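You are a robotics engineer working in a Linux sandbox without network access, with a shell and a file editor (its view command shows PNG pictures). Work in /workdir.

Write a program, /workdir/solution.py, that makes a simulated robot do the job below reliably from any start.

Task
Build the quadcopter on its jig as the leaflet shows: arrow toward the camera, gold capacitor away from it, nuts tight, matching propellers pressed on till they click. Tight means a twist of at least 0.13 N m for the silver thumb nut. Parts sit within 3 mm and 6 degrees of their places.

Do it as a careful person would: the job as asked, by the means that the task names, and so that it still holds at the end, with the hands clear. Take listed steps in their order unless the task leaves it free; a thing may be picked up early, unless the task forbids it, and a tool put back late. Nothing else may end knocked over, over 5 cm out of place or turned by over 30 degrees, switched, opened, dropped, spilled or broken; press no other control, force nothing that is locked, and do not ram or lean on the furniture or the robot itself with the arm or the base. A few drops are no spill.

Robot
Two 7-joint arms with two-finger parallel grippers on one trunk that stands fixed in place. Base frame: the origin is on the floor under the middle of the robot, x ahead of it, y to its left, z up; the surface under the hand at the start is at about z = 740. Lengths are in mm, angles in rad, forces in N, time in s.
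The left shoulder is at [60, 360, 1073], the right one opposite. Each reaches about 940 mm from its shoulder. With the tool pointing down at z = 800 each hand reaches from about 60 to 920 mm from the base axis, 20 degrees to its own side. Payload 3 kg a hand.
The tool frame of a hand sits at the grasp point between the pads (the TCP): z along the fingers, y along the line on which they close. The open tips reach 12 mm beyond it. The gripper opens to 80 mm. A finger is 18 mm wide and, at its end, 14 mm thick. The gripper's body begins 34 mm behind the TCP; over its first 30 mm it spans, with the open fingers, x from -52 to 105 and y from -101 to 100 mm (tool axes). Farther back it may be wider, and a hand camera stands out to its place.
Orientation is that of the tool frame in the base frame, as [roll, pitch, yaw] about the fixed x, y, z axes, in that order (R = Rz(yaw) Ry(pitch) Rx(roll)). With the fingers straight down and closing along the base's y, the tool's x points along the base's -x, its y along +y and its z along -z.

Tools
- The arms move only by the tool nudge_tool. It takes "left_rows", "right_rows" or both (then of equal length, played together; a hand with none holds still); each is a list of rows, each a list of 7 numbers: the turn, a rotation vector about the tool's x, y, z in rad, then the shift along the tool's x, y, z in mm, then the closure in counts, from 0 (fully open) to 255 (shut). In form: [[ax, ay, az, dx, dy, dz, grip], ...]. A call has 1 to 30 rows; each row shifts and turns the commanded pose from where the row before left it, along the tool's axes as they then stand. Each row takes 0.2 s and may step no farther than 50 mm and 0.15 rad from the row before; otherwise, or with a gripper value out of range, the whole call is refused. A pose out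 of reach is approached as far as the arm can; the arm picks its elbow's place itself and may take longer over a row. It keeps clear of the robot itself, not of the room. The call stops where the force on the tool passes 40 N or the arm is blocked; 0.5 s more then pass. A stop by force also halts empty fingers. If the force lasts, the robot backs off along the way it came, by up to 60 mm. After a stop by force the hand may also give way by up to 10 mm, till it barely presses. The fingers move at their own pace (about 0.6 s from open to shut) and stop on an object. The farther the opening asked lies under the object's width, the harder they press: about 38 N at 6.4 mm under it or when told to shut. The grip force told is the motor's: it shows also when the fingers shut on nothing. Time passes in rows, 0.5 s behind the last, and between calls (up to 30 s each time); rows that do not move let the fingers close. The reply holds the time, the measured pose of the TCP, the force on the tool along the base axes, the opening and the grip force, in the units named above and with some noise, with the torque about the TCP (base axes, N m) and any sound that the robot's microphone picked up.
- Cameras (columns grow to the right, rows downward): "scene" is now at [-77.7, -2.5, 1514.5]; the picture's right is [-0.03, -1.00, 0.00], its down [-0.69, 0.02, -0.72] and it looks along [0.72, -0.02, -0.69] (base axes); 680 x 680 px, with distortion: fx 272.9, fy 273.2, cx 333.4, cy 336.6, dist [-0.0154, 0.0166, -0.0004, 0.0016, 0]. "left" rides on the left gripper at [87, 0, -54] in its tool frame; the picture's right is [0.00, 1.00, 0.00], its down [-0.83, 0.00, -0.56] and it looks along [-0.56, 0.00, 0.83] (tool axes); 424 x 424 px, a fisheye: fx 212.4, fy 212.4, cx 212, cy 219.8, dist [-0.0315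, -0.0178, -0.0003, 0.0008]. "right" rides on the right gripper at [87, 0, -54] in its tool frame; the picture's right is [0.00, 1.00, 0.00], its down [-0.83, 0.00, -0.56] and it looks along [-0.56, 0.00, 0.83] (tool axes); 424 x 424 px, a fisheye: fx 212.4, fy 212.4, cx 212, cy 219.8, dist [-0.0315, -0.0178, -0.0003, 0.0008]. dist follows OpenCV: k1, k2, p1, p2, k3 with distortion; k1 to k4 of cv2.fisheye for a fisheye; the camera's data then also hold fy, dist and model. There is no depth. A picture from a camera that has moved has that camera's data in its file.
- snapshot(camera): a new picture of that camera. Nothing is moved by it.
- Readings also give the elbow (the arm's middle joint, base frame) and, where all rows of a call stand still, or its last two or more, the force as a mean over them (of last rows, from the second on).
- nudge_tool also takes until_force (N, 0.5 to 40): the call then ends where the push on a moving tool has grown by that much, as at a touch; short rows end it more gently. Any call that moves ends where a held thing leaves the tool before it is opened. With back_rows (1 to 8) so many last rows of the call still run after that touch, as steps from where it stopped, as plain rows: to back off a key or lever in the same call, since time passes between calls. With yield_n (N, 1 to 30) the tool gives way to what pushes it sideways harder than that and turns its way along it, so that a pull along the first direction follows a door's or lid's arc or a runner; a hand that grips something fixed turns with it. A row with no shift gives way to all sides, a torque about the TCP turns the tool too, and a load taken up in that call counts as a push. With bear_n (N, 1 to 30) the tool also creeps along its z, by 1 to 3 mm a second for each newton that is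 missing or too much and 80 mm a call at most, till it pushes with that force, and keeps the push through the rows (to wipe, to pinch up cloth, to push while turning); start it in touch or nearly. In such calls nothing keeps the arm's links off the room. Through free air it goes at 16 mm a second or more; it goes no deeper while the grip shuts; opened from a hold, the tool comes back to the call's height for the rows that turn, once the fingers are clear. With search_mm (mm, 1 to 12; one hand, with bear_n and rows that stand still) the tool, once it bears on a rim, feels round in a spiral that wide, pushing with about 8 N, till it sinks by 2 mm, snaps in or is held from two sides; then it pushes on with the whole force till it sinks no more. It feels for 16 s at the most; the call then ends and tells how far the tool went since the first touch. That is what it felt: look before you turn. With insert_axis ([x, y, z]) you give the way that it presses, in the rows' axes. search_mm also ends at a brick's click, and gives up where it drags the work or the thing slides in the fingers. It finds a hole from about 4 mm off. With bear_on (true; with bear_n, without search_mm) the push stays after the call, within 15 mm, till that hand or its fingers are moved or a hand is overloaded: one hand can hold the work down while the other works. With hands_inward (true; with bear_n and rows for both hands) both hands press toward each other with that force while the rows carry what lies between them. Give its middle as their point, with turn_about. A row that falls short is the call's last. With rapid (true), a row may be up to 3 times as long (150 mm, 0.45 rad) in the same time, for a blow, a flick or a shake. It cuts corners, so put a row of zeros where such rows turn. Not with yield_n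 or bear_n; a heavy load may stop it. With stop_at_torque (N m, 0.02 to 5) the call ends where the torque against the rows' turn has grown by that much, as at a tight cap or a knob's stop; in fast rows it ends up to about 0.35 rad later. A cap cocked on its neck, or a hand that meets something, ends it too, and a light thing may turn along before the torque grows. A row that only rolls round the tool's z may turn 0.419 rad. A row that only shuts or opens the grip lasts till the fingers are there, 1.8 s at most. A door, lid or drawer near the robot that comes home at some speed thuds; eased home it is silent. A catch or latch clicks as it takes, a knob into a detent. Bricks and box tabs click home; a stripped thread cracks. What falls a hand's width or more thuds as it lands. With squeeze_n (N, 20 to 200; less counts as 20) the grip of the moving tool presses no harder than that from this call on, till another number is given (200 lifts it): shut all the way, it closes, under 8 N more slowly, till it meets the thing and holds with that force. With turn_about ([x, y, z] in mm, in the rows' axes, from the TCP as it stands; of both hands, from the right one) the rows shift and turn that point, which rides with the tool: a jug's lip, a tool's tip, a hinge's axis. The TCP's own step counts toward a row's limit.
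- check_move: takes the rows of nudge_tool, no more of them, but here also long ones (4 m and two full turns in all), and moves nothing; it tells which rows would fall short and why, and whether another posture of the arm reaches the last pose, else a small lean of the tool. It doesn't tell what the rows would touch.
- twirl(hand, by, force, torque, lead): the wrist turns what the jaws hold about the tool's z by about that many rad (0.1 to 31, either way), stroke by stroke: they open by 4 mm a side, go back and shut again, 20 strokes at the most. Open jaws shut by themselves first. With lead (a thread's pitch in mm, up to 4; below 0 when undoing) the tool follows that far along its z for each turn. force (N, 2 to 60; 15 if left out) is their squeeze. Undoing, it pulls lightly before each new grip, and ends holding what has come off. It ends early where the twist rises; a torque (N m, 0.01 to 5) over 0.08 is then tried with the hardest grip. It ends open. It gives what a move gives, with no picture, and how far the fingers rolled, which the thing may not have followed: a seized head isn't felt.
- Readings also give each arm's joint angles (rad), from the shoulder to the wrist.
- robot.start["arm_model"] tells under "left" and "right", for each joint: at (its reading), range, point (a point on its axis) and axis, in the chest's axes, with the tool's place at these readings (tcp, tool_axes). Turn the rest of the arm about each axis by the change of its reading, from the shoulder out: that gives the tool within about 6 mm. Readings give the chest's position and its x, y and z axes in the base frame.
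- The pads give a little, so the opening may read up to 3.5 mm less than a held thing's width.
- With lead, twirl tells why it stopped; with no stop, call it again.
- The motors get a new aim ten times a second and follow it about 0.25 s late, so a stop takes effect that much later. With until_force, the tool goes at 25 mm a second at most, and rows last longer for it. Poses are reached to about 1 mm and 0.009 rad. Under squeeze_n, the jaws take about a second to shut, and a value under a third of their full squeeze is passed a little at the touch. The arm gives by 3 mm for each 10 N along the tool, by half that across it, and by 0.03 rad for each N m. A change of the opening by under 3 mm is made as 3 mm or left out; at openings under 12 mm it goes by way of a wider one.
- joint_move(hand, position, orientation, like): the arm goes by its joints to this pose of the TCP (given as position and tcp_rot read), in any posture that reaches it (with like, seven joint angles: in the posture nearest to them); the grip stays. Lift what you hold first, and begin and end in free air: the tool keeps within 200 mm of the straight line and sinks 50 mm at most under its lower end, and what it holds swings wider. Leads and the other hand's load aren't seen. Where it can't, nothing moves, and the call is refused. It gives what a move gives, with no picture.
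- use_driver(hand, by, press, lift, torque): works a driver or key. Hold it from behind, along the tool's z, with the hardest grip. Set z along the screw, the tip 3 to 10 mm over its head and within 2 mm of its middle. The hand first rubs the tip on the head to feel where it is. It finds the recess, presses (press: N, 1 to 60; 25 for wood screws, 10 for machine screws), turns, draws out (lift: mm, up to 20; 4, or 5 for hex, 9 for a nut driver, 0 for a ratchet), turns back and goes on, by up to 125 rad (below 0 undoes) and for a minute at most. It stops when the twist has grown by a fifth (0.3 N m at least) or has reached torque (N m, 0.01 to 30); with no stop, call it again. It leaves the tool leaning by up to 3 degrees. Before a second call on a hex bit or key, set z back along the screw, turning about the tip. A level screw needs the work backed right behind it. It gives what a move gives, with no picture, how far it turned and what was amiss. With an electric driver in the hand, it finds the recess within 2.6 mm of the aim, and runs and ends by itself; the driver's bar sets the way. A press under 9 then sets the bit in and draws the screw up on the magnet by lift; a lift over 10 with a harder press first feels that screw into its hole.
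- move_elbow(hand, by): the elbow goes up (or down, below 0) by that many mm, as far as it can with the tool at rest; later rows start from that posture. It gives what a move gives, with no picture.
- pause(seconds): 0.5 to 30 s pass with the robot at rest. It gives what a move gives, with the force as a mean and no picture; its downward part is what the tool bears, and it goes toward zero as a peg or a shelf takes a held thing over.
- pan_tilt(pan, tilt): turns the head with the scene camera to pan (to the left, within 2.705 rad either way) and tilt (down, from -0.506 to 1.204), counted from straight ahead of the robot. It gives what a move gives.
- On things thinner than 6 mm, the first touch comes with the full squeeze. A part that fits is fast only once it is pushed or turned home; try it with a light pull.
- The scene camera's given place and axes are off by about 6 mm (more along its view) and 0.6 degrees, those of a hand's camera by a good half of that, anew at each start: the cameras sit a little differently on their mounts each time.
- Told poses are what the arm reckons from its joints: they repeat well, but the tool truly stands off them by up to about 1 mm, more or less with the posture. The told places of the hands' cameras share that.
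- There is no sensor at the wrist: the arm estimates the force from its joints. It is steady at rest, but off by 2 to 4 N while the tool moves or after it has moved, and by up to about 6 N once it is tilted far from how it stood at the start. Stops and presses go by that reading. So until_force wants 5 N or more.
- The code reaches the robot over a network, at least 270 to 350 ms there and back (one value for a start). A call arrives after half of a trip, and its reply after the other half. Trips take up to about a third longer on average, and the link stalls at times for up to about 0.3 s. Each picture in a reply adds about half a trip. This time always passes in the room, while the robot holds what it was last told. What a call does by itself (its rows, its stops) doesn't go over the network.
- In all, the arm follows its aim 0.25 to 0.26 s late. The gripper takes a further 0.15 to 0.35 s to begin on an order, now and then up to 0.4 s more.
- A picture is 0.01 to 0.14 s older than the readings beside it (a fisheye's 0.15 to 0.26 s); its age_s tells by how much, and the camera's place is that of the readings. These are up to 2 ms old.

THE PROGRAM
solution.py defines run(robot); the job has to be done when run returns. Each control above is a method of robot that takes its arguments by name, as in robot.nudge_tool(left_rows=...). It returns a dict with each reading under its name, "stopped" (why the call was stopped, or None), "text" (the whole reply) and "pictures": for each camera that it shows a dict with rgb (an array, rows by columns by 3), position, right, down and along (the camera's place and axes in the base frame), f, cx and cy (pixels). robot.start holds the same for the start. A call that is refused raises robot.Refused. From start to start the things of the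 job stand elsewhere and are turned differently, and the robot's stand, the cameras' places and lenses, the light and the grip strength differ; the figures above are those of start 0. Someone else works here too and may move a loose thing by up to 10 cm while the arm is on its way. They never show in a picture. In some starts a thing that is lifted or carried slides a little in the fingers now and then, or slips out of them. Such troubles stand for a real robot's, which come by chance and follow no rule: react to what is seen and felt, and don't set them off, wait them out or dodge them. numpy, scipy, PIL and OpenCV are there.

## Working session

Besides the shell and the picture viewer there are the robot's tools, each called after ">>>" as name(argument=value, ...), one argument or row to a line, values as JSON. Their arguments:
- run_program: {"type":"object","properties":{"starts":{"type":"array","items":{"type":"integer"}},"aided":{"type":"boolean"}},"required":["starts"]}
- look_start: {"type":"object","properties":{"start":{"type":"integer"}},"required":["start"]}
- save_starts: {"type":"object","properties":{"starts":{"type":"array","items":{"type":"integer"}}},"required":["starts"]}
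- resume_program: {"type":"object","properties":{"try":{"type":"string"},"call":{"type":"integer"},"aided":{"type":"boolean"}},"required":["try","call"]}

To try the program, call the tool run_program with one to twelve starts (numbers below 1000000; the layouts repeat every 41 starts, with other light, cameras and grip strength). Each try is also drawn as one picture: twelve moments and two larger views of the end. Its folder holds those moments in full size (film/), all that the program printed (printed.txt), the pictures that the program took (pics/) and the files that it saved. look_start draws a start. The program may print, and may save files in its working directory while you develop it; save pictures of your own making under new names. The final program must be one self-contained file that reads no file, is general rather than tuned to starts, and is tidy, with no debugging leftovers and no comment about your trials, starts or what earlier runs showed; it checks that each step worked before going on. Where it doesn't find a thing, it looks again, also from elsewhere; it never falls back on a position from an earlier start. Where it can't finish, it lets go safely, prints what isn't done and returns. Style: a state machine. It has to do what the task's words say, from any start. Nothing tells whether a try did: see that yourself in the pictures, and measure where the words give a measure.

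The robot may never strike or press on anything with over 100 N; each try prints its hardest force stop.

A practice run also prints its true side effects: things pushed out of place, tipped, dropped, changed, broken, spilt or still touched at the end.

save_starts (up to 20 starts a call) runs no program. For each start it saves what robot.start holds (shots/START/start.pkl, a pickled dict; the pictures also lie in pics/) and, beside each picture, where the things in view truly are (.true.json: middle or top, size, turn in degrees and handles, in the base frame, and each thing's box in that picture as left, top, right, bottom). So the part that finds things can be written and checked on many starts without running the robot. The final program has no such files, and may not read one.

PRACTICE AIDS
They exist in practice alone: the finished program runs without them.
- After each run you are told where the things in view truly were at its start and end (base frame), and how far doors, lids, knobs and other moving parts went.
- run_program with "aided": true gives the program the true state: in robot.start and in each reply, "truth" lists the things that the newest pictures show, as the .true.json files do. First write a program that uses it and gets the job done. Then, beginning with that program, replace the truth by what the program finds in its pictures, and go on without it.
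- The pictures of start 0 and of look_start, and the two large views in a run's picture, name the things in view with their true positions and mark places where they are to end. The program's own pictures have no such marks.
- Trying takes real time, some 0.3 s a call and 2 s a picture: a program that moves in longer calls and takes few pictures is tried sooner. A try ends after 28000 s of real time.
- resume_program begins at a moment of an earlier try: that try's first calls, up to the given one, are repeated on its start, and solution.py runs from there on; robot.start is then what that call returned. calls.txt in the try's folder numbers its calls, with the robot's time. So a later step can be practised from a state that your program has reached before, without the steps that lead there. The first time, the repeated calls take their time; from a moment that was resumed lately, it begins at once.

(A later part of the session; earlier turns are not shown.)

```bash
cd /workdir && cat src/a_geom.py src/b_models.py
```

```text
import itertools
from contextlib import suppress
from dataclasses import dataclass
from functools import cached_property, lru_cache, partial

import cv2
import numpy as np
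from scipy.spatial import cKDTree
from scipy.spatial.transform import Rotation

# ---------------------------------------------------------------- poses (4 x 4 matrices, mm)


def pose(position=(0, 0, 0), rotation=None):
    matrix = np.eye(4)
    matrix[:3, 3] = position
    if rotation is not None:
        matrix[:3, :3] = rotation
    return matrix


def spin(vector):
    """A pure turn by a rotation vector."""
    return pose(rotation=Rotation.from_rotvec(vector).as_matrix())


def flat(x, y, z=0.0, yaw=0.0):
    """An upright pose."""
    return pose((x, y, z)) @ spin((0, 0, yaw))


def step(vector):
    """A pose from three shifts and a rotation vector."""
    return pose(vector[:3]) @ spin(vector[3:])


def step_of(matrix):
    return np.append(matrix[:3, 3], Rotation.from_matrix(matrix[:3, :3]).as_rotvec())


def inv(matrix):
    back = matrix[:3, :3].T
    return pose(-back @ matrix[:3, 3], back)


def apply(matrix, points):
    return np.asarray(points, float) @ matrix[:3, :3].T + matrix[:3, 3]


def yaw_of(matrix):
    return float(np.arctan2(matrix[1, 0], matrix[0, 0]))


def wrap(angle, period=2 * np.pi):
    return (angle + period / 2) % period - period / 2


def raised(matrix, height):
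    return pose((0, 0, height)) @ matrix


def length(vector):
    return np.linalg.norm(vector, axis=-1)


def about(matrix, point, change):
    """The pose after a change in the base's axes that is made about this point of it."""
    pivot = apply(matrix, point)
    return pose(pivot) @ change @ pose(-pivot) @ matrix


def tilt_of(matrix):
    return float(np.arccos(np.clip(matrix[2, 2], -1, 1)))


def righted(matrix, point, share=1.0):
    """The pose with a share of its tilt taken out, about this point of it."""
    axis = np.cross(matrix[:3, 2], (0, 0, 1)) + (1e-9, 0, 0)
    return about(matrix, point, spin(axis / length(axis) * tilt_of(matrix) * share))


# ---------------------------------------------------------------- shapes


class Solid:
    """A convex prism or frustum: two rings of corners, joined by side faces, of one stuff."""

    def __init__(self, low, high, stuff, smooth=False):
        self.low, self.high = np.asarray(low, float), np.asarray(high, float)
        self.stuff, self.smooth = stuff, smooth
        self.corners = np.vstack([self.low, self.high])
        self.middle = self.corners.mean(0)
        self.radius = length(self.corners - self.middle).max()
        along = np.roll(self.low + self.high, -1, 0) - self.low - self.high
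        caps = [np.cross(ring - self.middle, np.roll(ring, -1, 0) - self.middle).sum(0)
                for ring in (self.low, self.high)]
        normals = np.vstack([np.cross(along, self.high - self.low), caps])
        anchors = np.vstack([self.low, self.low[:1], self.high[:1]])
        normals *= (np.sign(((anchors - self.middle) * normals).sum(1)) / length(normals))[:, None]
        self.normals, self.offsets = normals, (self.corners @ normals.T).max(0)

    def moved(self, matrix):
        return Solid(apply(matrix, self.low), apply(matrix, self.high), self.stuff, self.smooth)

    def entry(self, origin, rays):
        """How far each ray goes before it enters the solid (inf: it misses)."""
        far = np.full(len(rays), np.inf)
        toward = self.middle - origin
        near = np.flatnonzero(toward @ toward - (rays @ toward) ** 2 < self.radius ** 2)
        if len(near):
            slope = rays[near] @ self.normals.T
            reach = (self.offsets - self.normals @ origin) / np.where(slope == 0, 1e-12, slope)
            enter = np.where(slope < 0, reach, -np.inf).max(1)
            leave = np.where(slope >= 0, reach, np.inf).min(1)
            far[near] = np.where((enter <= leave) & (enter > 0), enter, np.inf)
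        return far

    def gap(self, points):
        """A lower bound of each point's distance from the solid (below 0: inside)."""
        return (points @ self.normals.T - self.offsets).max(1)

    def normals_at(self, points):
        return self.normals[(points @ self.normals.T - self.offsets).argmax(-1)]

    def wires(self):
        """Points along its edges, at most 4 mm apart."""
        n = len(self.low)
        every = max(n // 8, 1)
        pairs = [(ring[i], ring[(i + every) % n]) for ring in (self.low, self.high) for i in range(0, n, every)]
        pairs += list(zip(self.low[::every], self.high[::every]))
        return np.vstack([np.linspace(a, b, int(length(b - a) / 4) + 1, endpoint=False) for a, b in pairs])

    def outlines(self, eye):
        """The edges that can show from eye, each as a chain of corner numbers."""
        n = len(self.low)
        ring = np.append(np.arange(n), 0)
        faces_eye = self.normals[:n] @ eye > self.offsets[:n]
        before = np.roll(faces_eye, 1)
        uprights = np.flatnonzero(faces_eye != before if self.smooth else faces_eye | before)
        return [ring, ring + n] + [np.array([i, i + n]) for i in uprights]


def prism(outline, z0, z1, stuff, smooth=False):
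    outline = np.asarray(outline, float)
    low, high = (np.column_stack([outline, np.full(len(outline), z)]) for z in (z0, z1))
    return Solid(low, high, stuff, smooth)


def box(x0, x1, y0, y1, z0, z1, stuff):
    return prism([(x0, y0), (x1, y0), (x1, y1), (x0, y1)], z0, z1, stuff)


def rod(x, y, radius, z0, z1, stuff, top_radius=None, sides=32):
    angles = np.arange(sides) * 2 * np.pi / sides
    rings = [np.column_stack([x + r * np.cos(angles), y + r * np.sin(angles), np.full(sides, z)])
             for r, z in ((radius, z0), (top_radius or radius, z1))]
    return Solid(*rings, stuff, smooth=True)


def rounded_square(half, corner, z0, z1, stuff):
    outline = [((half - corner) * np.sign(np.cos(q * np.pi / 2 + 0.7)) + corner * np.cos(angle),
                (half - corner) * np.sign(np.sin(q * np.pi / 2 + 0.7)) + corner * np.sin(angle))
               for q in range(4) for angle in (q + np.linspace(0, 1, 6)) * np.pi / 2]
    return prism(outline, z0, z1, stuff, smooth=True)


# ---------------------------------------------------------------- what the things look like

# Brightness and two hues (see tint), then the spread of the brightness and of the hues.
LOOKS = {
    "vague": (0, 0, 0, 1e3, 1e3),
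    "table": (-0.74, -0.051, -0.067, 0.3, 0.018),
    "wood": (-0.7, 0.065, 0.12, 0.35, 0.028),
    "paper": (-0.15, 0.004, 0.02, 0.25, 0.02),
    "grey": (-0.42, -0.004, -0.005, 0.27, 0.014),
    "black": (-1.42, 0.005, 0.005, 0.3, 0.033),
    "pad": (-1.12, -0.004, -0.005, 0.22, 0.02),
    "finger": (-0.04, -0.005, -0.005, 0.22, 0.018),
    "steel": (-0.3, 0, 0, 0.4, 0.02),
    "silver": (-0.23, 0.005, 0.012, 0.3, 0.022),
    "white": (-0.05, 0.004, 0.02, 0.27, 0.02),
    "gold": (-0.42, 0.088, 0.263, 0.3, 0.04),
    "amber": (-0.55, 0.158, 0.194, 0.3, 0.04),
    "green": (-0.62, -0.2, 0.17, 0.33, 0.05),
    "orange": (-0.5, 0.255, 0.228, 0.33, 0.05),
    "red": (-1.3, 0.37, 0.205, 0.38, 0.105),
    "blue": (-1.0, -0.06, -0.165, 0.3, 0.05),
    "board": (-0.91, -0.175, 0.04, 0.3, 0.05),
    "hole": (-1.8, 0.07, 0.08, 0.45, 0.1),
}

CORNERS = [(1, 1), (1, -1), (-1, -1), (-1, 1)]
BOLT, BOLT_TOP = 32.0, 71.5
PIN, PIN_TOP = 15.25, 50.0
FRAME_TOP = 22.0
MOTOR_OUT = 124.8
TRAY_TOP = 8.0


def jig_solids():
    """The jig with the frame on it. The origin is on the table; the frame's camera looks along -x."""
    solids = [box(-49.9, 49.9, -49.9, 49.9, 0, 18, "grey"),
              rounded_square(41.9, 8.4, 18, FRAME_TOP, "black"),
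              box(40, 73.3, -11.6, 11.6, 18, FRAME_TOP, "black"),
              box(51.9, 73.8, -8, 8, 20.1, 29.4, "gold"),
              box(-77.4, -40, -14.4, 14.4, 18, FRAME_TOP, "black"),
              box(-74, -53, -10, 10, 20, 40, "black"),
              box(-86, -74, -7, 7, 22, 37, "vague")]
    for side in (1, -1):
        solids += [box(-24, 24, 42.2 * side, 49 * side, 18, 24.3, "grey"),
                   box(-74.8, -52.1, 9.8 * side, 13.5 * side, FRAME_TOP, 41.5, "amber")]
    for sx, sy in CORNERS:
        outward = flat(0, 0, 0, np.arctan2(sy, sx))
        solids += [box(42.2 * sx, 49 * sx, 15.9 * sy, 26.1 * sy, 18, 24.3, "grey"),
                   box(50, 113.6, -11, 11, 0, 4.8, "grey").moved(outward),
                   box(112.6, 134.7, -10.9, 10.9, 0, 21.2, "grey").moved(outward),
                   rod(sx * BOLT, sy * BOLT, 2.56, FRAME_TOP, 60.4, "vague", sides=12),
                   rod(sx * BOLT, sy * BOLT, 2.69, 60.4, 71.2, "steel", sides=12),
                   rod(sx * PIN, sy * PIN, 1.36, FRAME_TOP, 36, "vague", sides=12),
                   rod(sx * PIN, sy * PIN, 1.36, 36, 49.8, "steel", sides=12)]
    return solids


def arm_solids(colour):
    """A motor arm. The origin is under the motor's shaft; the bar points along -x."""
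    return [box(-111.8, -10, -7.5, 7.5, 0, 5.95, "black"),
            box(-43, -26.8, -7.67, 7.67, -0.1, 6.8, colour),
            rod(0, 0, 13.4, 0, 18.8, "black"),
            rod(0, 0, 14.06, 18.8, 21.9, colour),
            rod(0, 0, 14.06, 21.9, 23.8, colour, top_radius=12.1),
            rod(0, 0, 10.5, 23.8, 23.85, "vague", sides=12),
            rod(0, 0, 1.94, 23.8, 32, "steel", sides=12),
            rod(BOLT * 2 ** 0.5 - MOTOR_OUT, 0, 2.43, 5.95, 5.97, "hole", sides=16),
            rod(PIN * 2 ** 0.5 - MOTOR_OUT, 0, 1.46, 5.95, 5.97, "hole", sides=16)]


def propeller_solids(colour, blade_pitch):
    edge = [(7, 3.85), (14, 6.42), (23, 8.22), (34, 8.86), (45, 7.45), (55, 5.3), (62.7, 1.73)]
    blade = prism(edge + [(x, -y) for x, y in edge[::-1]], -0.4, 0.4, colour, smooth=True)
    hub = [(0, 8.58), (14.06, 8.58), (17, 6.71), (19, 4.05), (19.94, 2)]
    return ([rod(0, 0, r0, z0, z1, colour, top_radius=r1) for (z0, r0), (z1, r1) in zip(hub, hub[1:])]
            + [blade.moved(flat(0, 0, 6.2, yaw) @ spin((blade_pitch, 0, 0))) for yaw in (0, np.pi)])


def grommets(height):
    return [solid for sx, sy in CORNERS for solid in (
        rod(sx * PIN, sy * PIN, 3.45, 0, height, "gold", sides=16),
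        rod(sx * PIN, sy * PIN, 1.62, height, height + 0.02, "hole", sides=12))]


def speed_controller_solids():
    """The gold capacitor lies toward +x."""
    capacitor = rod(0, 0, 3.86, -8.84, 8.84, "gold", sides=16)
    return [rounded_square(20.9, 3.4, 4.1, 5.9, "blue"),
            box(-9.94, 9.94, -20.95, 20.95, 5.9, 8.87, "white"),
            capacitor.moved(pose((25.2, 0, 5.3)) @ spin((np.pi / 2, 0, 0)))] + grommets(9.75)


def flight_controller_solids():
    """The arrow points toward -x."""
    return [rounded_square(19.4, 3.5, 3.7, 5.6, "board"),
            box(-7.07, 7.07, 12.9, 19.55, 5.6, 8.9, "white"),
            box(-7.07, 7.07, -19.55, -12.9, 5.6, 8.9, "white"),
            box(-5.7, 5.3, -3.17, 3.17, 5.6, 5.8, "white"),
            prism([(-5.7, -8.43), (-5.7, 8.43), (-17.2, 0)], 5.6, 5.8, "white"),
            box(8.05, 15.9, -3.93, 3.93, 5.6, 6.4, "black")] + grommets(9.5)


def plate_solids():
    return ([rounded_square(40.6, 7.7, 0, 3.5, "black"), rod(0, 0, 12.06, 3.5, 13.85, "white"),
             rod(0, 0, 12.06, 13.85, 15.1, "white", top_radius=11.06)]
            + [rod(sx * BOLT, sy * BOLT, 2.6, 3.5, 3.52, "vague", sides=16) for sx, sy in CORNERS])


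def bore(radius, height):
    return [rod(0, 0, radius, z, z + 0.02, "hole", sides=16) for z in (-0.02, height)]


def sleeve_solids():
    return [rod(0, 0, 5.77, 0, 30.1, "red")] + bore(2.53, 30.1)


def nut_solids():
    return [rod(0, 0, 5.5, 0, 5, "silver"), rod(0, 0, 9.14, 5, 15.1, "silver")] + bore(2.59, 15.1)


@dataclass(frozen=True)
class Hold:
    """A place on a part where the fingers can take it."""
    width: float                # between the fingers
    depth: float                # how high over the part's foot the finger tips end
    along: float = 0            # where along the part's x
    headings: tuple = (0,)      # how the hand may be turned against the part, in degrees
    cost: float = 0


@dataclass(eq=False)
class Kind:
    name: str
    solids: list
    mark: str                   # the stuff by which it is spotted
    mark_area: float
    period: float               # the turn after which it looks the same (0: it is round)
    holds: tuple = ()
    sway: float = 0.35          # how far it may lean from standing or lying, once it has fallen
    reversible: bool = False
    plain: bool = False         # it has so few features that other things pass for it easily

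    @cached_property
    def frame(self):
        """Points along all its edges."""
        return np.vstack([solid.wires() for solid in self.solids])

    @cached_property
    def middle(self):
        return (self.frame.min(0) + self.frame.max(0)) / 2

    @cached_property
    def size(self):
        return length(self.frame - self.middle).max()

    @cached_property
    def skin(self):
        """Points on its surface, with their normals and stuffs. Small patches get more than their share."""
        even = np.arange(60000)[:, None] * 1.2207440846 ** -np.arange(1.0, 4) % 1
        points = self.frame.min(0) - 1 + even * (np.ptp(self.frame, axis=0) + 2)
        gaps = np.array([solid.gap(points) for solid in self.solids]).T
        found = {}
        for point, gap in zip(points[np.abs(gaps.min(1) - 0.3) < 0.3], gaps[np.abs(gaps.min(1) - 0.3) < 0.3]):
            solid = self.solids[gap.argmin()]
            normal = solid.normals_at(point)
            if solid.stuff not in ("vague", "hole"):
                found.setdefault(solid.stuff, []).append((point - gap.min() * normal, normal))
        scale = 200 / sum(len(patch) ** 0.6 for patch in found.values())
        chosen = [(*sample, stuff) for stuff, patch in found.items()
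                  for sample in patch[:round(scale * len(patch) ** 0.6)]]
        return [np.array(column) for column in zip(*chosen)]

    def turns(self):
        """The turns that leave it as it is."""
        return [flat(0, 0, 0, yaw) for yaw in np.arange(0, 2 * np.pi - 0.01, self.period or np.pi / 12)]

    def like(self, place, wanted):
        """The pose that is the same as place for such a part, and nearest to the wanted one."""
        yaw = yaw_of(inv(place) @ wanted)
        return place @ flat(0, 0, 0, yaw - wrap(yaw, self.period) if self.period else yaw)

    def way_up(self, place):
        if self.reversible and place[2, 2] < 0:
            return about(place, self.middle, spin(np.pi * place[:3, 0]))
        return place


def motor_arm(colour):
    bar = [Hold(15, depth, along, (0, 180), 0.7 * (depth > 0) + abs(along + 48) / 10)
           for depth in (-3, 1.4) for along in (-48, -54, -42)]
    return Kind(f"{colour} motor arm", arm_solids(colour), colour, 450, 2 * np.pi,
                (*bar, Hold(27.5, 7.5, 0, (90, 270), 12)))


def propeller(colour, blade_pitch):
    return Kind(f"{colour} propeller", propeller_solids(colour, blade_pitch), colour, 1300, np.pi,
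                (Hold(17.2, 3, 0, (0, 12, -12, 22, -22)), Hold(17.2, 6, 0, (0, 22, -22, 30, -30), 5),
                 Hold(17.2, 9.5, 0, (90, 50, 130), 14)))


JIG = Kind("jig", jig_solids(), "gold", 400, 2 * np.pi)
STAND = [solid for solid in JIG.solids if solid.stuff == "grey"]
FRAME = [solid for solid in JIG.solids if solid not in STAND]
ARMS = {colour: motor_arm(colour) for colour in ("green", "orange")}
MOTOR = Kind("motor", [rod(0, 0, 14.06, 0, 23.8, "black")], "black", 620, 0, (Hold(28.1, 12),))
PROPELLERS = {"green": propeller("green", -0.33), "orange": propeller("orange", 0.33)}
SPEED_CONTROLLER = Kind("speed controller", speed_controller_solids(), "white", 700, 2 * np.pi,
                        (Hold(41.8, 1.5, 0, (0, 180)),))
FLIGHT_CONTROLLER = Kind("flight controller", flight_controller_solids(), "board", 700, 2 * np.pi,
                         (*(Hold(39, 1.5, along, (0, 180), abs(along) / 8) for along in (0, -5, 5)),
                          Hold(38.8, 1.5, 0, (90, 270), 3)))
SLEEVE = Kind("red sleeve", sleeve_solids(), "red", 280, 0, (Hold(11.5, 14),), reversible=True)
PLATE = Kind("top plate", plate_solids(), "white", 520, np.pi / 2, (Hold(24.1, 4.8, 0, (0, 20, -20, 45)),))
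NUT = Kind("thumb nut", nut_solids(), "silver", 230, 0, (Hold(18.3, 5.5),), sway=0, plain=True)
KINDS = [*ARMS.values(), *PROPELLERS.values(), PLATE, SPEED_CONTROLLER, FLIGHT_CONTROLLER, SLEEVE, NUT]


@dataclass(eq=False)
class Thing:
    kind: Kind
    place: np.ndarray

    @property
    def shape(self):
        return self.place, self.kind.solids

    @property
    def middle(self):
        return apply(self.place, self.kind.middle)

    @property
    def frame(self):
        return apply(self.place, self.kind.frame)


@dataclass(eq=False)
class Step:
    """A part to fit."""
    name: str
    kind: Kind
    seat: np.ndarray            # where its foot ends
    post: float                 # how far the posts that take it stand out there
    play: float = 2.5           # how high over its seat it may stop when it is put on
    base: "Step" = None         # the step whose part carries this one, where the jig doesn't
    fast: bool = True           # false as long as it has yet to be tightened or clicked
    part: Thing = None          # the part, once it sits there


def leaflet():
    """The steps of the leaflet, in its order."""
    arms, sleeves, nuts, propellers = [], [], [], []
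    arm_top = FRAME_TOP + 6

    def on_jig(name, kind, seat, post_top=BOLT_TOP, **more):
        return Step(name, kind, seat, post_top - seat[2, 3], **more)

    for (sx, sy), corner in zip(CORNERS, ("far left", "far right", "near right", "near left")):
        colour = "green" if sx == sy else "orange"
        outward = flat(0, 0, FRAME_TOP, np.arctan2(sy, sx))
        arms.append(on_jig(f"{corner} motor arm", ARMS[colour], outward @ flat(MOTOR_OUT, 0)))
        sleeves.append(on_jig(f"{corner} sleeve", SLEEVE, flat(sx * BOLT, sy * BOLT, arm_top)))
        nuts.append(on_jig(f"{corner} nut", NUT, flat(sx * BOLT, sy * BOLT, arm_top + 33.5), play=6.5, fast=False))
        propellers.append(Step(f"{corner} propeller", PROPELLERS[colour], flat(0, 0, 24), 9, 4, arms[-1], False))
    boards = [on_jig(kind.name, kind, flat(0, 0, foot), PIN_TOP)
              for kind, foot in ((SPEED_CONTROLLER, arm_top), (FLIGHT_CONTROLLER, arm_top + 9.8))]
    plate = on_jig(PLATE.name, PLATE, flat(0, 0, arm_top + 30))
    # The far left propeller goes on last, as it would be in the way of a hand that reaches behind the jig.
    return arms + boards + sleeves + [plate] + nuts + propellers[1:] + propellers[:1]


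@lru_cache(maxsize=64)
def hand_solids(gap):
    """The hand as its own camera sees it, in the tool's frame."""
    solids = [box(-14.1, 14.1, -100, 100, -90, -33.55, "finger")]
    for side in (1, -1):
        def ring(half, inner, outer, z):
            return [(x, side * (gap / 2 + y), z) for x, y in
                    ((0.2 - half, inner), (0.2 + half, inner), (0.2 + half, outer), (0.2 - half, outer))]

        solids += [Solid(ring(8.75, 0, 3, -4.7), ring(8.75, 0, 3, 10.65), "vague"),
                   Solid(ring(8.7, 3, 9.4, -4.65), ring(8.7, 3, 9.4, 10.6), "pad"),
                   Solid(ring(8.7, 9.4, 14.4, -5), ring(8.7, 9.4, 14.4, 10.7), "finger"),
                   Solid(ring(9.1, 8, 15.5, -5), ring(10.25, 18, 26.1, -22.75), "finger"),
                   Solid(ring(10.4, 11.6, 25.2, -34), ring(10.4, 11.6, 25.2, -22.75), "finger")]
    return solids


@lru_cache(maxsize=64)
def hand_hull(narrow, wide):
    """The room that the hand takes, in the tool's frame, with the fingers anywhere between two gaps."""
    lens = prism([(68, -60), (90, -44), (106, -64), (86, -84)], -16, 16, "black")
    solids = [box(-21, 21, -101, 101, -110, -33.5, "finger"), box(-53, 0, -28, 28, -100, -45, "black"),
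              lens.moved(spin((np.pi / 2, 0, 0))), box(0, 90, -8, 8, -100, -62, "black"),
              rod(0, 0, 50, -260, -95, "finger", sides=12)]
    for side in (1, -1):
        inner, outer = side * narrow / 2, side * (wide / 2 + 15.5)
        link = prism([(inner, -5), (outer, -5), (outer + 11 * side, -22), (outer + 11 * side, -34), (inner, -34)],
                     -10.5, 10.5, "finger")
        solids += [box(-9, 9, inner, outer, -6, 12, "pad"),
                   link.moved(pose(rotation=[[0, 0, 1], [1, 0, 0], [0, 1, 0]]))]
    return solids
```

```bash
cd /workdir && cat src/c_vision.py
```

```text
# ---------------------------------------------------------------- seeing

STUFFS = list(LOOKS)
UNKNOWN = len(STUFFS)
LOOK_TABLE = np.array([*LOOKS.values(), LOOKS["vague"]])
UPWARD = 0.25       # silver mirrors its surroundings, and shows its own colour only where it faces up this much
AGREED = 0.45       # the share of a shape's edges that have to be found
# The turns that leave a part upright, on its side in eight directions, or upside down.
ATTITUDES = ([(0, 0, 0)] + [np.pi / 2 * np.array([np.cos(way), np.sin(way), 0]) for way in np.arange(8) * np.pi / 4]
             + [(np.pi, 0, 0)])
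MOUNT = pose((86.6, 0, -53.4), Rotation.from_matrix([[0, -0.8268, -0.5625], [1, 0, 0], [0, -0.5625, 0.8268]])
             .as_matrix())


def tint(rgb):
    """Brightness and two hues of colours that are scaled to the gripper's white."""
    red, green, blue = np.moveaxis(np.maximum(rgb, 0), -1, 0)
    total = red + green + blue + 0.25
    return np.stack([np.log(total / 3.25), (red - green) / total, ((red + green) / 2 - blue) / total], -1)


def misfit(tints, stuff):
    """How unlike the stuffs (by number) these tints are, in squared spreads."""
    looks = LOOK_TABLE[stuff]
    return (((tints - looks[..., :3]) / looks[..., [3, 4, 4]]) ** 2).sum(-1)


class View:
    """One picture of a hand's fisheye, with where the hand stood and what is accounted for in it."""

    def __init__(self, picture, gap, mount):
        axes = np.array([picture[name] for name in ("right", "down", "along")], float).T
        self.tool = pose(picture["position"], Rotation.from_matrix(axes).as_matrix()) @ inv(MOUNT)
        self.camera = self.tool @ mount
        self.hand = (self.tool, hand_solids(round(gap, 1)))
        self.focal = np.array([picture["f"], picture["fy"]], float)
        self.centre = np.array([picture["cx"], picture["cy"]], float)
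        self.bend = np.append(np.array(picture["dist"], float)[::-1], 1.0)
        rgb = np.asarray(picture["rgb"], np.float32)
        body = self.pixels([(20, y, -46) for y in range(-30, 31, 2)], MOUNT).round().astype(int)
        self.rgb = rgb / np.median(cv2.blur(rgb, (5, 5))[body[:, 1], body[:, 0]], axis=0)
        self.tints = tint(cv2.GaussianBlur(self.rgb, (0, 0), 0.8))
        self.matches = {}
        self.size = rgb.shape[1::-1]
        grid = np.stack(np.meshgrid(*(np.arange(0.5, size, 2) for size in self.size)), -1)
        self.fan = self.rays(grid) @ self.camera[:3, :3]
        self.depth = self._enlarged(np.where(self.inside(grid, 3), np.inf, 0))
        self.known = np.maximum(self.match("table"), self.match("wood"))
        self.explain([self.hand])

    def _enlarged(self, image):
        return cv2.resize(image.astype(np.float32), self.size, interpolation=cv2.INTER_NEAREST)

    def explain(self, scene):
        """Note what the scene's things hide (depth) and which colours they account for (known)."""
        rays = self.fan.reshape(-1, 3) @ self.camera[:3, :3].T
        depth, stuff = (self._enlarged(found.reshape(self.fan.shape[:2])) for found in self.cast(rays, scene))
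        self.depth = np.minimum(self.depth, depth)
        for number in np.unique(stuff[stuff != UNKNOWN]).astype(int):
            region = cv2.dilate((stuff == number).astype(np.uint8), np.ones((5, 5)))
            self.known = np.maximum(self.known, region * self.match(STUFFS[number]))

    def cells(self, points):
        """The rows and columns of the pixels that show these points."""
        pixels = np.clip(self.pixels(points) + 0.5, 0, np.array(self.size) - 1).astype(int)
        return pixels[..., 1], pixels[..., 0]

    def shows(self, point, within=450):
        return self.depth[self.cells(point)] > 0 and length(point - self.camera[:3, 3]) < within

    def pixels(self, points, camera=None):
        local = apply(inv(self.camera if camera is None else camera), points)
        off = length(local[..., :2]) + 1e-9
        angle = np.arctan2(off, local[..., 2])
        bent = angle * np.polyval(self.bend, np.minimum(angle, 1.5) ** 2)
        return self.centre + self.focal * local[..., :2] * (bent / off)[..., None]

    def rays(self, pixels):
        plane = (pixels - self.centre) / self.focal
        bent = length(plane) + 1e-9
        angle = bent
        for _ in range(8):
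            angle = bent / np.polyval(self.bend, np.minimum(angle, 1.5) ** 2)
        local = np.concatenate([plane * (np.sin(angle) / bent)[..., None], np.cos(angle)[..., None]], -1)
        return local @ self.camera[:3, :3].T

    def point(self, pixels, height):
        """Where the pixels' rays reach that height."""
        eye, rays = self.camera[:3, 3], self.rays(np.asarray(pixels, float))
        return eye + rays * ((height - eye[2]) / np.minimum(rays[..., 2], -0.05))[..., None]

    def inside(self, pixels, margin=0):
        return ((length((pixels - self.centre) / self.focal) < 1 - margin / self.focal[0])
                & (pixels > margin).all(-1) & (pixels < np.array(self.size) - 1 - margin).all(-1))

    def colours(self, pixels):
        grid = np.asarray(pixels, np.float32).reshape(len(pixels), -1, 2)
        found = cv2.remap(self.rgb, grid[..., 0], grid[..., 1], cv2.INTER_CUBIC)
        return found.reshape(*pixels.shape[:-1], 3)

    def match(self, stuff):
        """How well each pixel fits a stuff, from 0 to 1."""
        if stuff not in self.matches:
            self.matches[stuff] = 1 / (1 + (misfit(self.tints, STUFFS.index(stuff)) / 9) ** 2)
        return self.matches[stuff]

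    def cast(self, rays, scene):
        """Depth and stuff of what each ray meets first among the scene's (pose, solids)."""
        depth, stuff = np.full(len(rays), np.inf), np.full(len(rays), UNKNOWN)
        for place, solids in scene:
            eye, local = apply(inv(place), self.camera[:3, 3]), rays @ place[:3, :3]
            for solid in solids:
                far = solid.entry(eye, local)
                nearer = far < depth
                depth[nearer], stuff[nearer] = far[nearer], STUFFS.index(solid.stuff)
                if solid.stuff == "silver":
                    upward = solid.normals_at(eye + local[nearer] * far[nearer, None]) @ place[2, :3]
                    stuff[np.flatnonzero(nearer)[upward < UPWARD]] = STUFFS.index("vague")
        return depth, stuff


class Edges:
    """The visible edges of a shape in a view, and where the picture really shows them."""

    def __init__(self, view, place, solids, others, reach):
        self.view = view
        self._sample(place, solids)
        self._keep_visible(place, [(place, solids)] + others, reach)
        self.expected = len(self.points)
        self.weights = np.zeros(0)
        if self.expected:
            self._measure(reach)

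    def _sample(self, place, solids):
        eye = apply(inv(place), self.view.camera[:3, 3])
        corners = np.vstack([solid.corners for solid in solids])
        pixels = self.view.pixels(apply(place, corners))
        first, starts, ends, shares = 0, [], [], []
        for solid in solids:
            for chain in solid.outlines(eye):
                chain = chain + first
                run = np.append(0, np.cumsum(length(np.diff(pixels[chain], axis=0)) + 1e-6))
                marks = np.arange(1.0, run[-1], 2.0)
                link = np.searchsorted(run, marks) - 1
                share = (marks - run[link]) / (run[link + 1] - run[link])
                clear = solid.smooth | (np.minimum(marks - run[link], run[link + 1] - marks) > 1.5)
                starts.append(chain[link][clear])
                ends.append(chain[link + 1][clear])
                shares.append(share[clear])
            first += len(solid.corners)
        self.starts, self.ends, self.shares = (np.concatenate(part) for part in (starts, ends, shares))
        along = corners[self.ends] - corners[self.starts]
        self.points = corners[self.starts] + self.shares[:, None] * along
        self.pixels = self.view.pixels(apply(place, self.points))
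        way = self.view.pixels(apply(place, self.points + 0.01 * along)) - self.pixels
        self.normals = way[:, ::-1] * (1, -1) / (length(way)[:, None] + 1e-12)
        self.sides = np.zeros((len(way), 2), int)

    def _keep(self, mask):
        for name in ("starts", "ends", "shares", "points", "pixels", "normals", "sides"):
            setattr(self, name, getattr(self, name)[mask])

    def _keep_visible(self, place, scene, reach):
        self._keep(self.view.inside(self.pixels, reach + 4))
        beside = np.array([-2.2, -0.4, 0, 0.4, 2.2])[:, None, None]
        rays = self.view.rays(self.pixels + beside * self.normals).reshape(-1, 3)
        depth, stuff = (found.reshape(5, -1) for found in self.view.cast(rays, scene))
        in_front = depth[2] > length(apply(place, self.points) - self.view.camera[:3, 3]) - 0.4
        self.sides = stuff[[1, 3]].T
        self._keep(in_front & (stuff[0] == stuff[1]) & (stuff[3] == stuff[4]) & (stuff[1] != stuff[3])
                   & (stuff != STUFFS.index("vague")).all(0))

    def _measure(self, reach):
        across = np.arange(-reach - 3, reach + 3.1, 0.5)
        line = self.pixels[:, None] + across[:, None] * self.normals[:, None]
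        way = self.normals[:, None, ::-1] * (1, -1)
        profile = sum(self.view.colours(line + shift * way) for shift in (-1, 0, 1)) / 3
        before, after = profile[:, :-8], profile[:, 8:]
        change = after - before
        slope = ((profile[:, 5:-3] - profile[:, 3:-5] + 0.5 * (profile[:, 6:-2] - profile[:, 2:-6]))
                 * change).sum(-1) / (length(change) + 1e-6)
        tints = tint(before), tint(after)
        cost, swapped = (sum(np.minimum(misfit(tints[i], self.sides[:, [order[i]]]), 30) for i in (0, 1))
                         for order in ((0, 1), (1, 0)))
        peak = (slope >= np.roll(slope, 1, 1)) & (slope > np.roll(slope, -1, 1)) & (slope > 0.04)
        peak[:, [0, 1, -2, -1]] = False
        score = ((peak & (cost < 16) & (cost < swapped - 1)) * np.sqrt(np.abs(slope))
                 * np.exp(-cost / 16 - (across[4:-4] / reach) ** 2 / 2))
        rows, best = np.arange(len(score)), np.clip(score.argmax(1), 2, score.shape[1] - 3)
        low, top, high = (slope[rows, best + shift] for shift in (-1, 0, 1))
        offset = across[4:-4][best] + 0.25 * (low - high) / np.minimum(low - 2 * top + high, -1e-6)
        found = score[rows, best] > 0
        self.pixels = self.pixels + offset[:, None] * self.normals
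        self.weights = np.minimum(top / 0.25, 1.0)[found]
        self._keep(found)

    def errors(self, place, camera=None):
        """How far, in pixels, the shape's edges lie from the measured ones."""
        return ((self.view.pixels(apply(place, self.points), camera) - self.pixels) * self.normals).sum(1)


def solve(errors, edges, values, spreads, reach):
    """Robust least squares of the edges' errors; the values are drawn toward zero within their spreads."""
    weights = np.concatenate([edge.weights for edge in edges])
    tolerance = max(reach / 2.5, 0.8)
    now = errors(values)
    slopes = np.column_stack([(errors(values + delta) - now) / 1e-3 for delta in np.diag(spreads * 1e-3)])
    change = np.zeros(len(values))
    for _ in range(8):
        trust = weights / (1 + ((now + slopes @ change) / tolerance) ** 2) ** 2
        normal = slopes.T @ (trust[:, None] * slopes) + np.eye(len(values))
        change = -np.linalg.solve(normal, slopes.T @ (trust * now) + values / spreads)
    agreed = (np.abs(now + slopes @ change) < 1).sum() / max(sum(edge.expected for edge in edges), 20)
    return values + spreads * change, agreed


def refine(views, place, solids, others, spreads, axes=None, reaches=(6, 4, 2.5, 2)):
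    """The pose near place at which the shape's edges fit the views, and the share of them that do.
    The spreads tell how far it may shift along the axes (or else its own) and turn about them."""
    axes = place if axes is None else axes

    def moved(change):
        return axes @ step(change) @ inv(axes) @ place

    values, spreads = np.zeros(6), np.array(spreads, float)
    for reach in reaches:
        edges = [Edges(view, moved(values), solids, [view.hand] + others, reach) for view in views]
        values, agreed = solve(lambda now: np.concatenate([edge.errors(moved(now)) for edge in edges]),
                               edges, values, spreads, reach)
    return step(step_of(moved(values))), agreed


def evidence(views, kind, places):
    """For each pose: by how much a part there would account better for the views, over how much of them,
    and over how much if nothing hid it."""
    points, normals, stuffs = kind.skin
    turns = places[:, :3, :3].transpose(0, 2, 1)
    points, normals = points @ turns + places[:, None, :3, 3], normals @ turns
    names, layers = np.unique(stuffs, return_inverse=True)
    plain = (stuffs != "silver") | (normals[..., 2] > UPWARD)
    sums = np.zeros((3, len(places)))
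    for view in views:
        sight = points - view.camera[:3, 3]
        far = np.sqrt(np.einsum("...i,...i", sight, sight))
        facing = np.maximum(-np.einsum("...i,...i", normals, sight) / far, 0)
        area = plain * facing / np.maximum(far.mean(1, keepdims=True), 80) ** 2
        rows, columns = view.cells(points)
        seen = area * (view.depth[rows, columns] > far - 3)
        gain = np.array([view.match(name) for name in names])[layers, rows, columns] - view.known[rows, columns]
        sums += [(seen * gain).sum(1), seen.sum(1), area.sum(1)]
    return sums


def likeness(views, kind, place):
    """How well the views show the part at this place, from -1 to 1 (None: it is mostly out of sight)."""
    sums = np.array([evidence([view], kind, place[None])[:, 0] for view in views]).reshape(-1, 3)
    gain, seen, _ = sums[sums[:, 1] > 0.5 * sums[:, 2]].sum(0)
    return gain / seen if seen else None


def climb(views, kind, places, floor, sway=0.0):
    """The best pose that is bred from these, in finer and finer steps; its tilt may change if there is a sway."""
    rng, places = np.random.default_rng(0), np.array(places)
    freedom = np.array([sway > 0, sway > 0, 1]) * min(2.5 / kind.size, 0.03)
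    for spread in np.geomspace(8, 0.6, 9):
        heights = places[:, 2, :3] @ kind.skin[0].T
        places[:, 2, 3] = np.maximum(np.minimum(places[:, 2, 3], floor + 105 - heights.max(1)), floor - heights.min(1))
        best = places[np.argsort(-evidence(views, kind, places)[0])[:12]]
        places = np.repeat(best, 160 // len(best), 0)
        steps = rng.normal(size=(len(places), 6)) * spread * rng.uniform(0.2, 1.2, (len(places), 1))
        middles = places[:, :3, :3] @ kind.middle + places[:, :3, 3] + steps[:, :3]
        places[:, :3, :3] = Rotation.from_rotvec(steps[:, 3:] * freedom).as_matrix() @ places[:, :3, :3]
        places[:, :3, 3] = middles - places[:, :3, :3] @ kind.middle
        places = np.concatenate([best, places])
    return best[0]


def stands_alone(views, kind, place):
    """Whether what lies round the part is accounted for, so that it isn't just a piece of something larger."""
    angles = np.linspace(0, 2 * np.pi, 40)
    ring = apply(place, kind.middle) + (kind.size + 6) * np.column_stack([np.cos(angles), np.sin(angles), 0 * angles])
    known = np.concatenate([view.known[view.cells(ring)][view.depth[view.cells(ring)] > 100] for view in views])
    return known.sum() > 0.5 * len(known)


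def pinpoint(views, kind, places, others, table, sway=0.0):
    """The pose near these that fits the views best, and the share of its edges that agree (0: it isn't there)."""
    place = climb(views, kind, places, table - 1, sway)
    if (likeness(views, kind, place) or 0) < 0.15 or not stands_alone(views, kind, place):
        return place, 0
    spreads = [3, 3, 3, sway / 3 + 1e-5, sway / 3 + 1e-5, 0.1]
    fits = [refine(views, place, kind.solids, others, spreads, pose(apply(place, kind.middle)))]
    if kind.period > np.pi:
        # Its front and its back may look much alike.
        place = fits[0][0] @ flat(0, 0, 0, np.pi)
        fits.append(refine(views, place, kind.solids, others, spreads, pose(apply(place, kind.middle))))
    return max(fits, key=lambda fit: fit[1] + (likeness(views, kind, fit[0]) or 0))


def patches(view, kind, table):
    """Roughly where the patches of a kind's colour lie that nothing accounts for."""
    mask = (view.match(kind.mark) - view.known > 0.4) & (view.depth > 0)
    _, _, stats, middles = cv2.connectedComponentsWithStats(mask.astype(np.uint8))
    for middle, area in zip(middles[1:], stats[1:, cv2.CC_STAT_AREA]):
        point = view.point(middle, table + 20)
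        scale = view.focal[0] / length(point - view.camera[:3, 3])
        around = tuple(slice(max(int(at - 70 * scale), 0), int(at + 70 * scale) + 1) for at in middle[::-1])
        if view.shows(point) and 0.15 < area / scale ** 2 / kind.mark_area < 4 and view.known[around].mean() > 0.4:
            yield point


def guesses(kind, eye, point, table, attitude, sway):
    """Poses of a part that has a patch of its colour on the ray through this point, within sway of the attitude."""
    rng, count = np.random.default_rng(0), 700
    turns = (Rotation.from_rotvec(rng.normal(size=(count, 3)) * sway) * Rotation.from_rotvec(attitude)
             * Rotation.from_rotvec(rng.uniform(0, 2 * np.pi, (count, 1)) * (0, 0, 1)))
    anchors = turns.apply(rng.choice([solid.middle for solid in kind.solids if solid.stuff == kind.mark], count))
    places = np.tile(np.eye(4), (count, 1, 1))
    places[:, :3, :3] = turns.as_matrix()
    lowest = (places[:, 2, :3] @ kind.skin[0].T).min(1)
    levels = table + BOLT_TOP * rng.uniform(size=count) ** 2 + anchors[:, 2] - lowest
    places[:, :3, 3] = eye + (point - eye) * ((levels - eye[2]) / (point[2] - eye[2]))[:, None] - anchors
    return places


def discover(views, kind, others, table, tumbled=False):
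    """The parts of a kind that the views show beside the others: upright ones, or in any attitude."""
    attitudes = [((0, 0, 0), 0.0)] + [(attitude, kind.sway) for attitude in ATTITUDES if tumbled]
    found, tried = [], []
    for view in views:
        for point in list(patches(view, kind, table)):
            if view.known[view.cells(point)] > 0.5 or any(length(point - other) < 8 for other in tried):
                continue
            tried.append(point)
            showing, best = [one for one in views if one.shows(point)], (None, AGREED + 0.17 * kind.plain)
            for attitude, sway in attitudes:
                fit = pinpoint(showing, kind, guesses(kind, view.camera[:3, 3], point, table, attitude, sway),
                               others, table, sway)
                if fit[1] > max(best[1], AGREED + 0.08 * (sway > 0)):
                    best = fit[0], fit[1] + 0.04
            if best[0] is not None:
                found.append(Thing(kind, kind.way_up(best[0])))
                others = others + [found[-1].shape]
                for one in views:
                    one.explain(others[-1:])
    return found


def calibrate(views, jig):
    """How the camera sits on the hand, and where the jig stands, from views of the jig and the fingers."""
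    seen = []
    for view in views:
        rough = climb([view], JIG, [jig], jig[2, 3] - 8)
        place, agreed = refine([view], rough, JIG.solids, [], [6, 6, 6, 0.03, 0.03, 0.05], reaches=(9, 6, 4, 2.5))
        if agreed > AGREED:
            seen.append(Edges(view, place, JIG.solids, [view.hand], 2))
    if len(seen) < 4:
        return None
    values = np.zeros(10 + 3 * len(seen))
    spreads = np.array([4] * 3 + [0.01] * 3 + [10, 10, 1, 0.1] + [0.3] * 3 * len(seen))
    fingers = []

    def errors(now):
        mount, place = MOUNT @ step(now[:6]), jig @ flat(*now[6:10])
        return np.concatenate(
            [edge.errors(place, pose(shift) @ edge.view.tool @ mount)
             for edge, shift in zip(seen, now[10:].reshape(-1, 3))]
            + [edge.errors(np.eye(4), mount) for edge in fingers])

    for reach in (40, 15, 5, 5, 3, 2):
        values, agreed = solve(errors, seen + fingers, values, spreads, reach)
        for view in views:
            view.camera = view.tool @ MOUNT @ step(values[:6])
        if reach <= 5:
            fingers = [Edges(edge.view, *edge.view.hand, [], reach) for edge in seen[:3]]
    return (MOUNT @ step(values[:6]), jig @ flat(*values[6:10])) if agreed > AGREED else None


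class Ground:
    """A map of the table's plane: where it is bare, where wood lies and where the leaflet stands."""

    CELL = 5.0

    def __init__(self, height):
        cells = np.meshgrid(np.arange(450, 1200, self.CELL), np.arange(-700, 700, self.CELL), [height], indexing="ij")
        self.points = np.stack(cells, -1)[:, :, 0]
        self.shares = {stuff: np.zeros(self.points.shape[:2]) for stuff in ("table", "wood", "paper")}
        self.range = np.full(self.points.shape[:2], 520.0)

    def add(self, view):
        """Take over the cells that this view shows about as closely as any before."""
        cells, far = view.cells(self.points), length(self.points - view.camera[:3, 3])
        clear = cv2.erode(np.isinf(view.depth).astype(np.uint8), np.ones((5, 5))) > 0
        better = clear[cells] & (far < self.range + 30)
        self.range[better] = far[better]
        for stuff, share in self.shares.items():
            share[better] = view.match(stuff)[cells][better]

    def _areas(self, stuff, gaps, least):
        mask = cv2.morphologyEx((self.shares[stuff] > 0.5).astype(np.uint8), cv2.MORPH_CLOSE, np.ones((gaps, gaps)))
        return cv2.morphologyEx(mask, cv2.MORPH_OPEN, np.ones((least, least))) > 0

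    def cells(self, points):
        cells = np.round((points - self.points[0, 0])[:, :2] / self.CELL).astype(int)
        return tuple(np.clip(cells, 0, np.array(self.range.shape) - 1).T)

    def bare(self, points):
        """How far the table is bare round each cell, and free of these points."""
        mask = self._areas("table", 3, 3).astype(np.uint8)
        mask[self.cells(points)] = 0
        return cv2.distanceTransform(mask, cv2.DIST_L2, 5) * self.CELL

    def wood(self):
        """Points just under the top of the tray and of the rack's board."""
        return self.points[self._areas("wood", 3, 3)] + (0, 0, TRAY_TOP - 2.5)

    def leaflet(self, behind):
        """Points on the face of the leaflet, which leans back."""
        paper = self._areas("paper", 5, 9) & (self.points[..., 0] > behind)
        foot = self.points[paper & (paper.cumsum(0) == 1)]
        return (foot[:, None] + np.arange(0, 300, 8)[:, None] * (0.25, 0, 1)).reshape(-1, 3)
```

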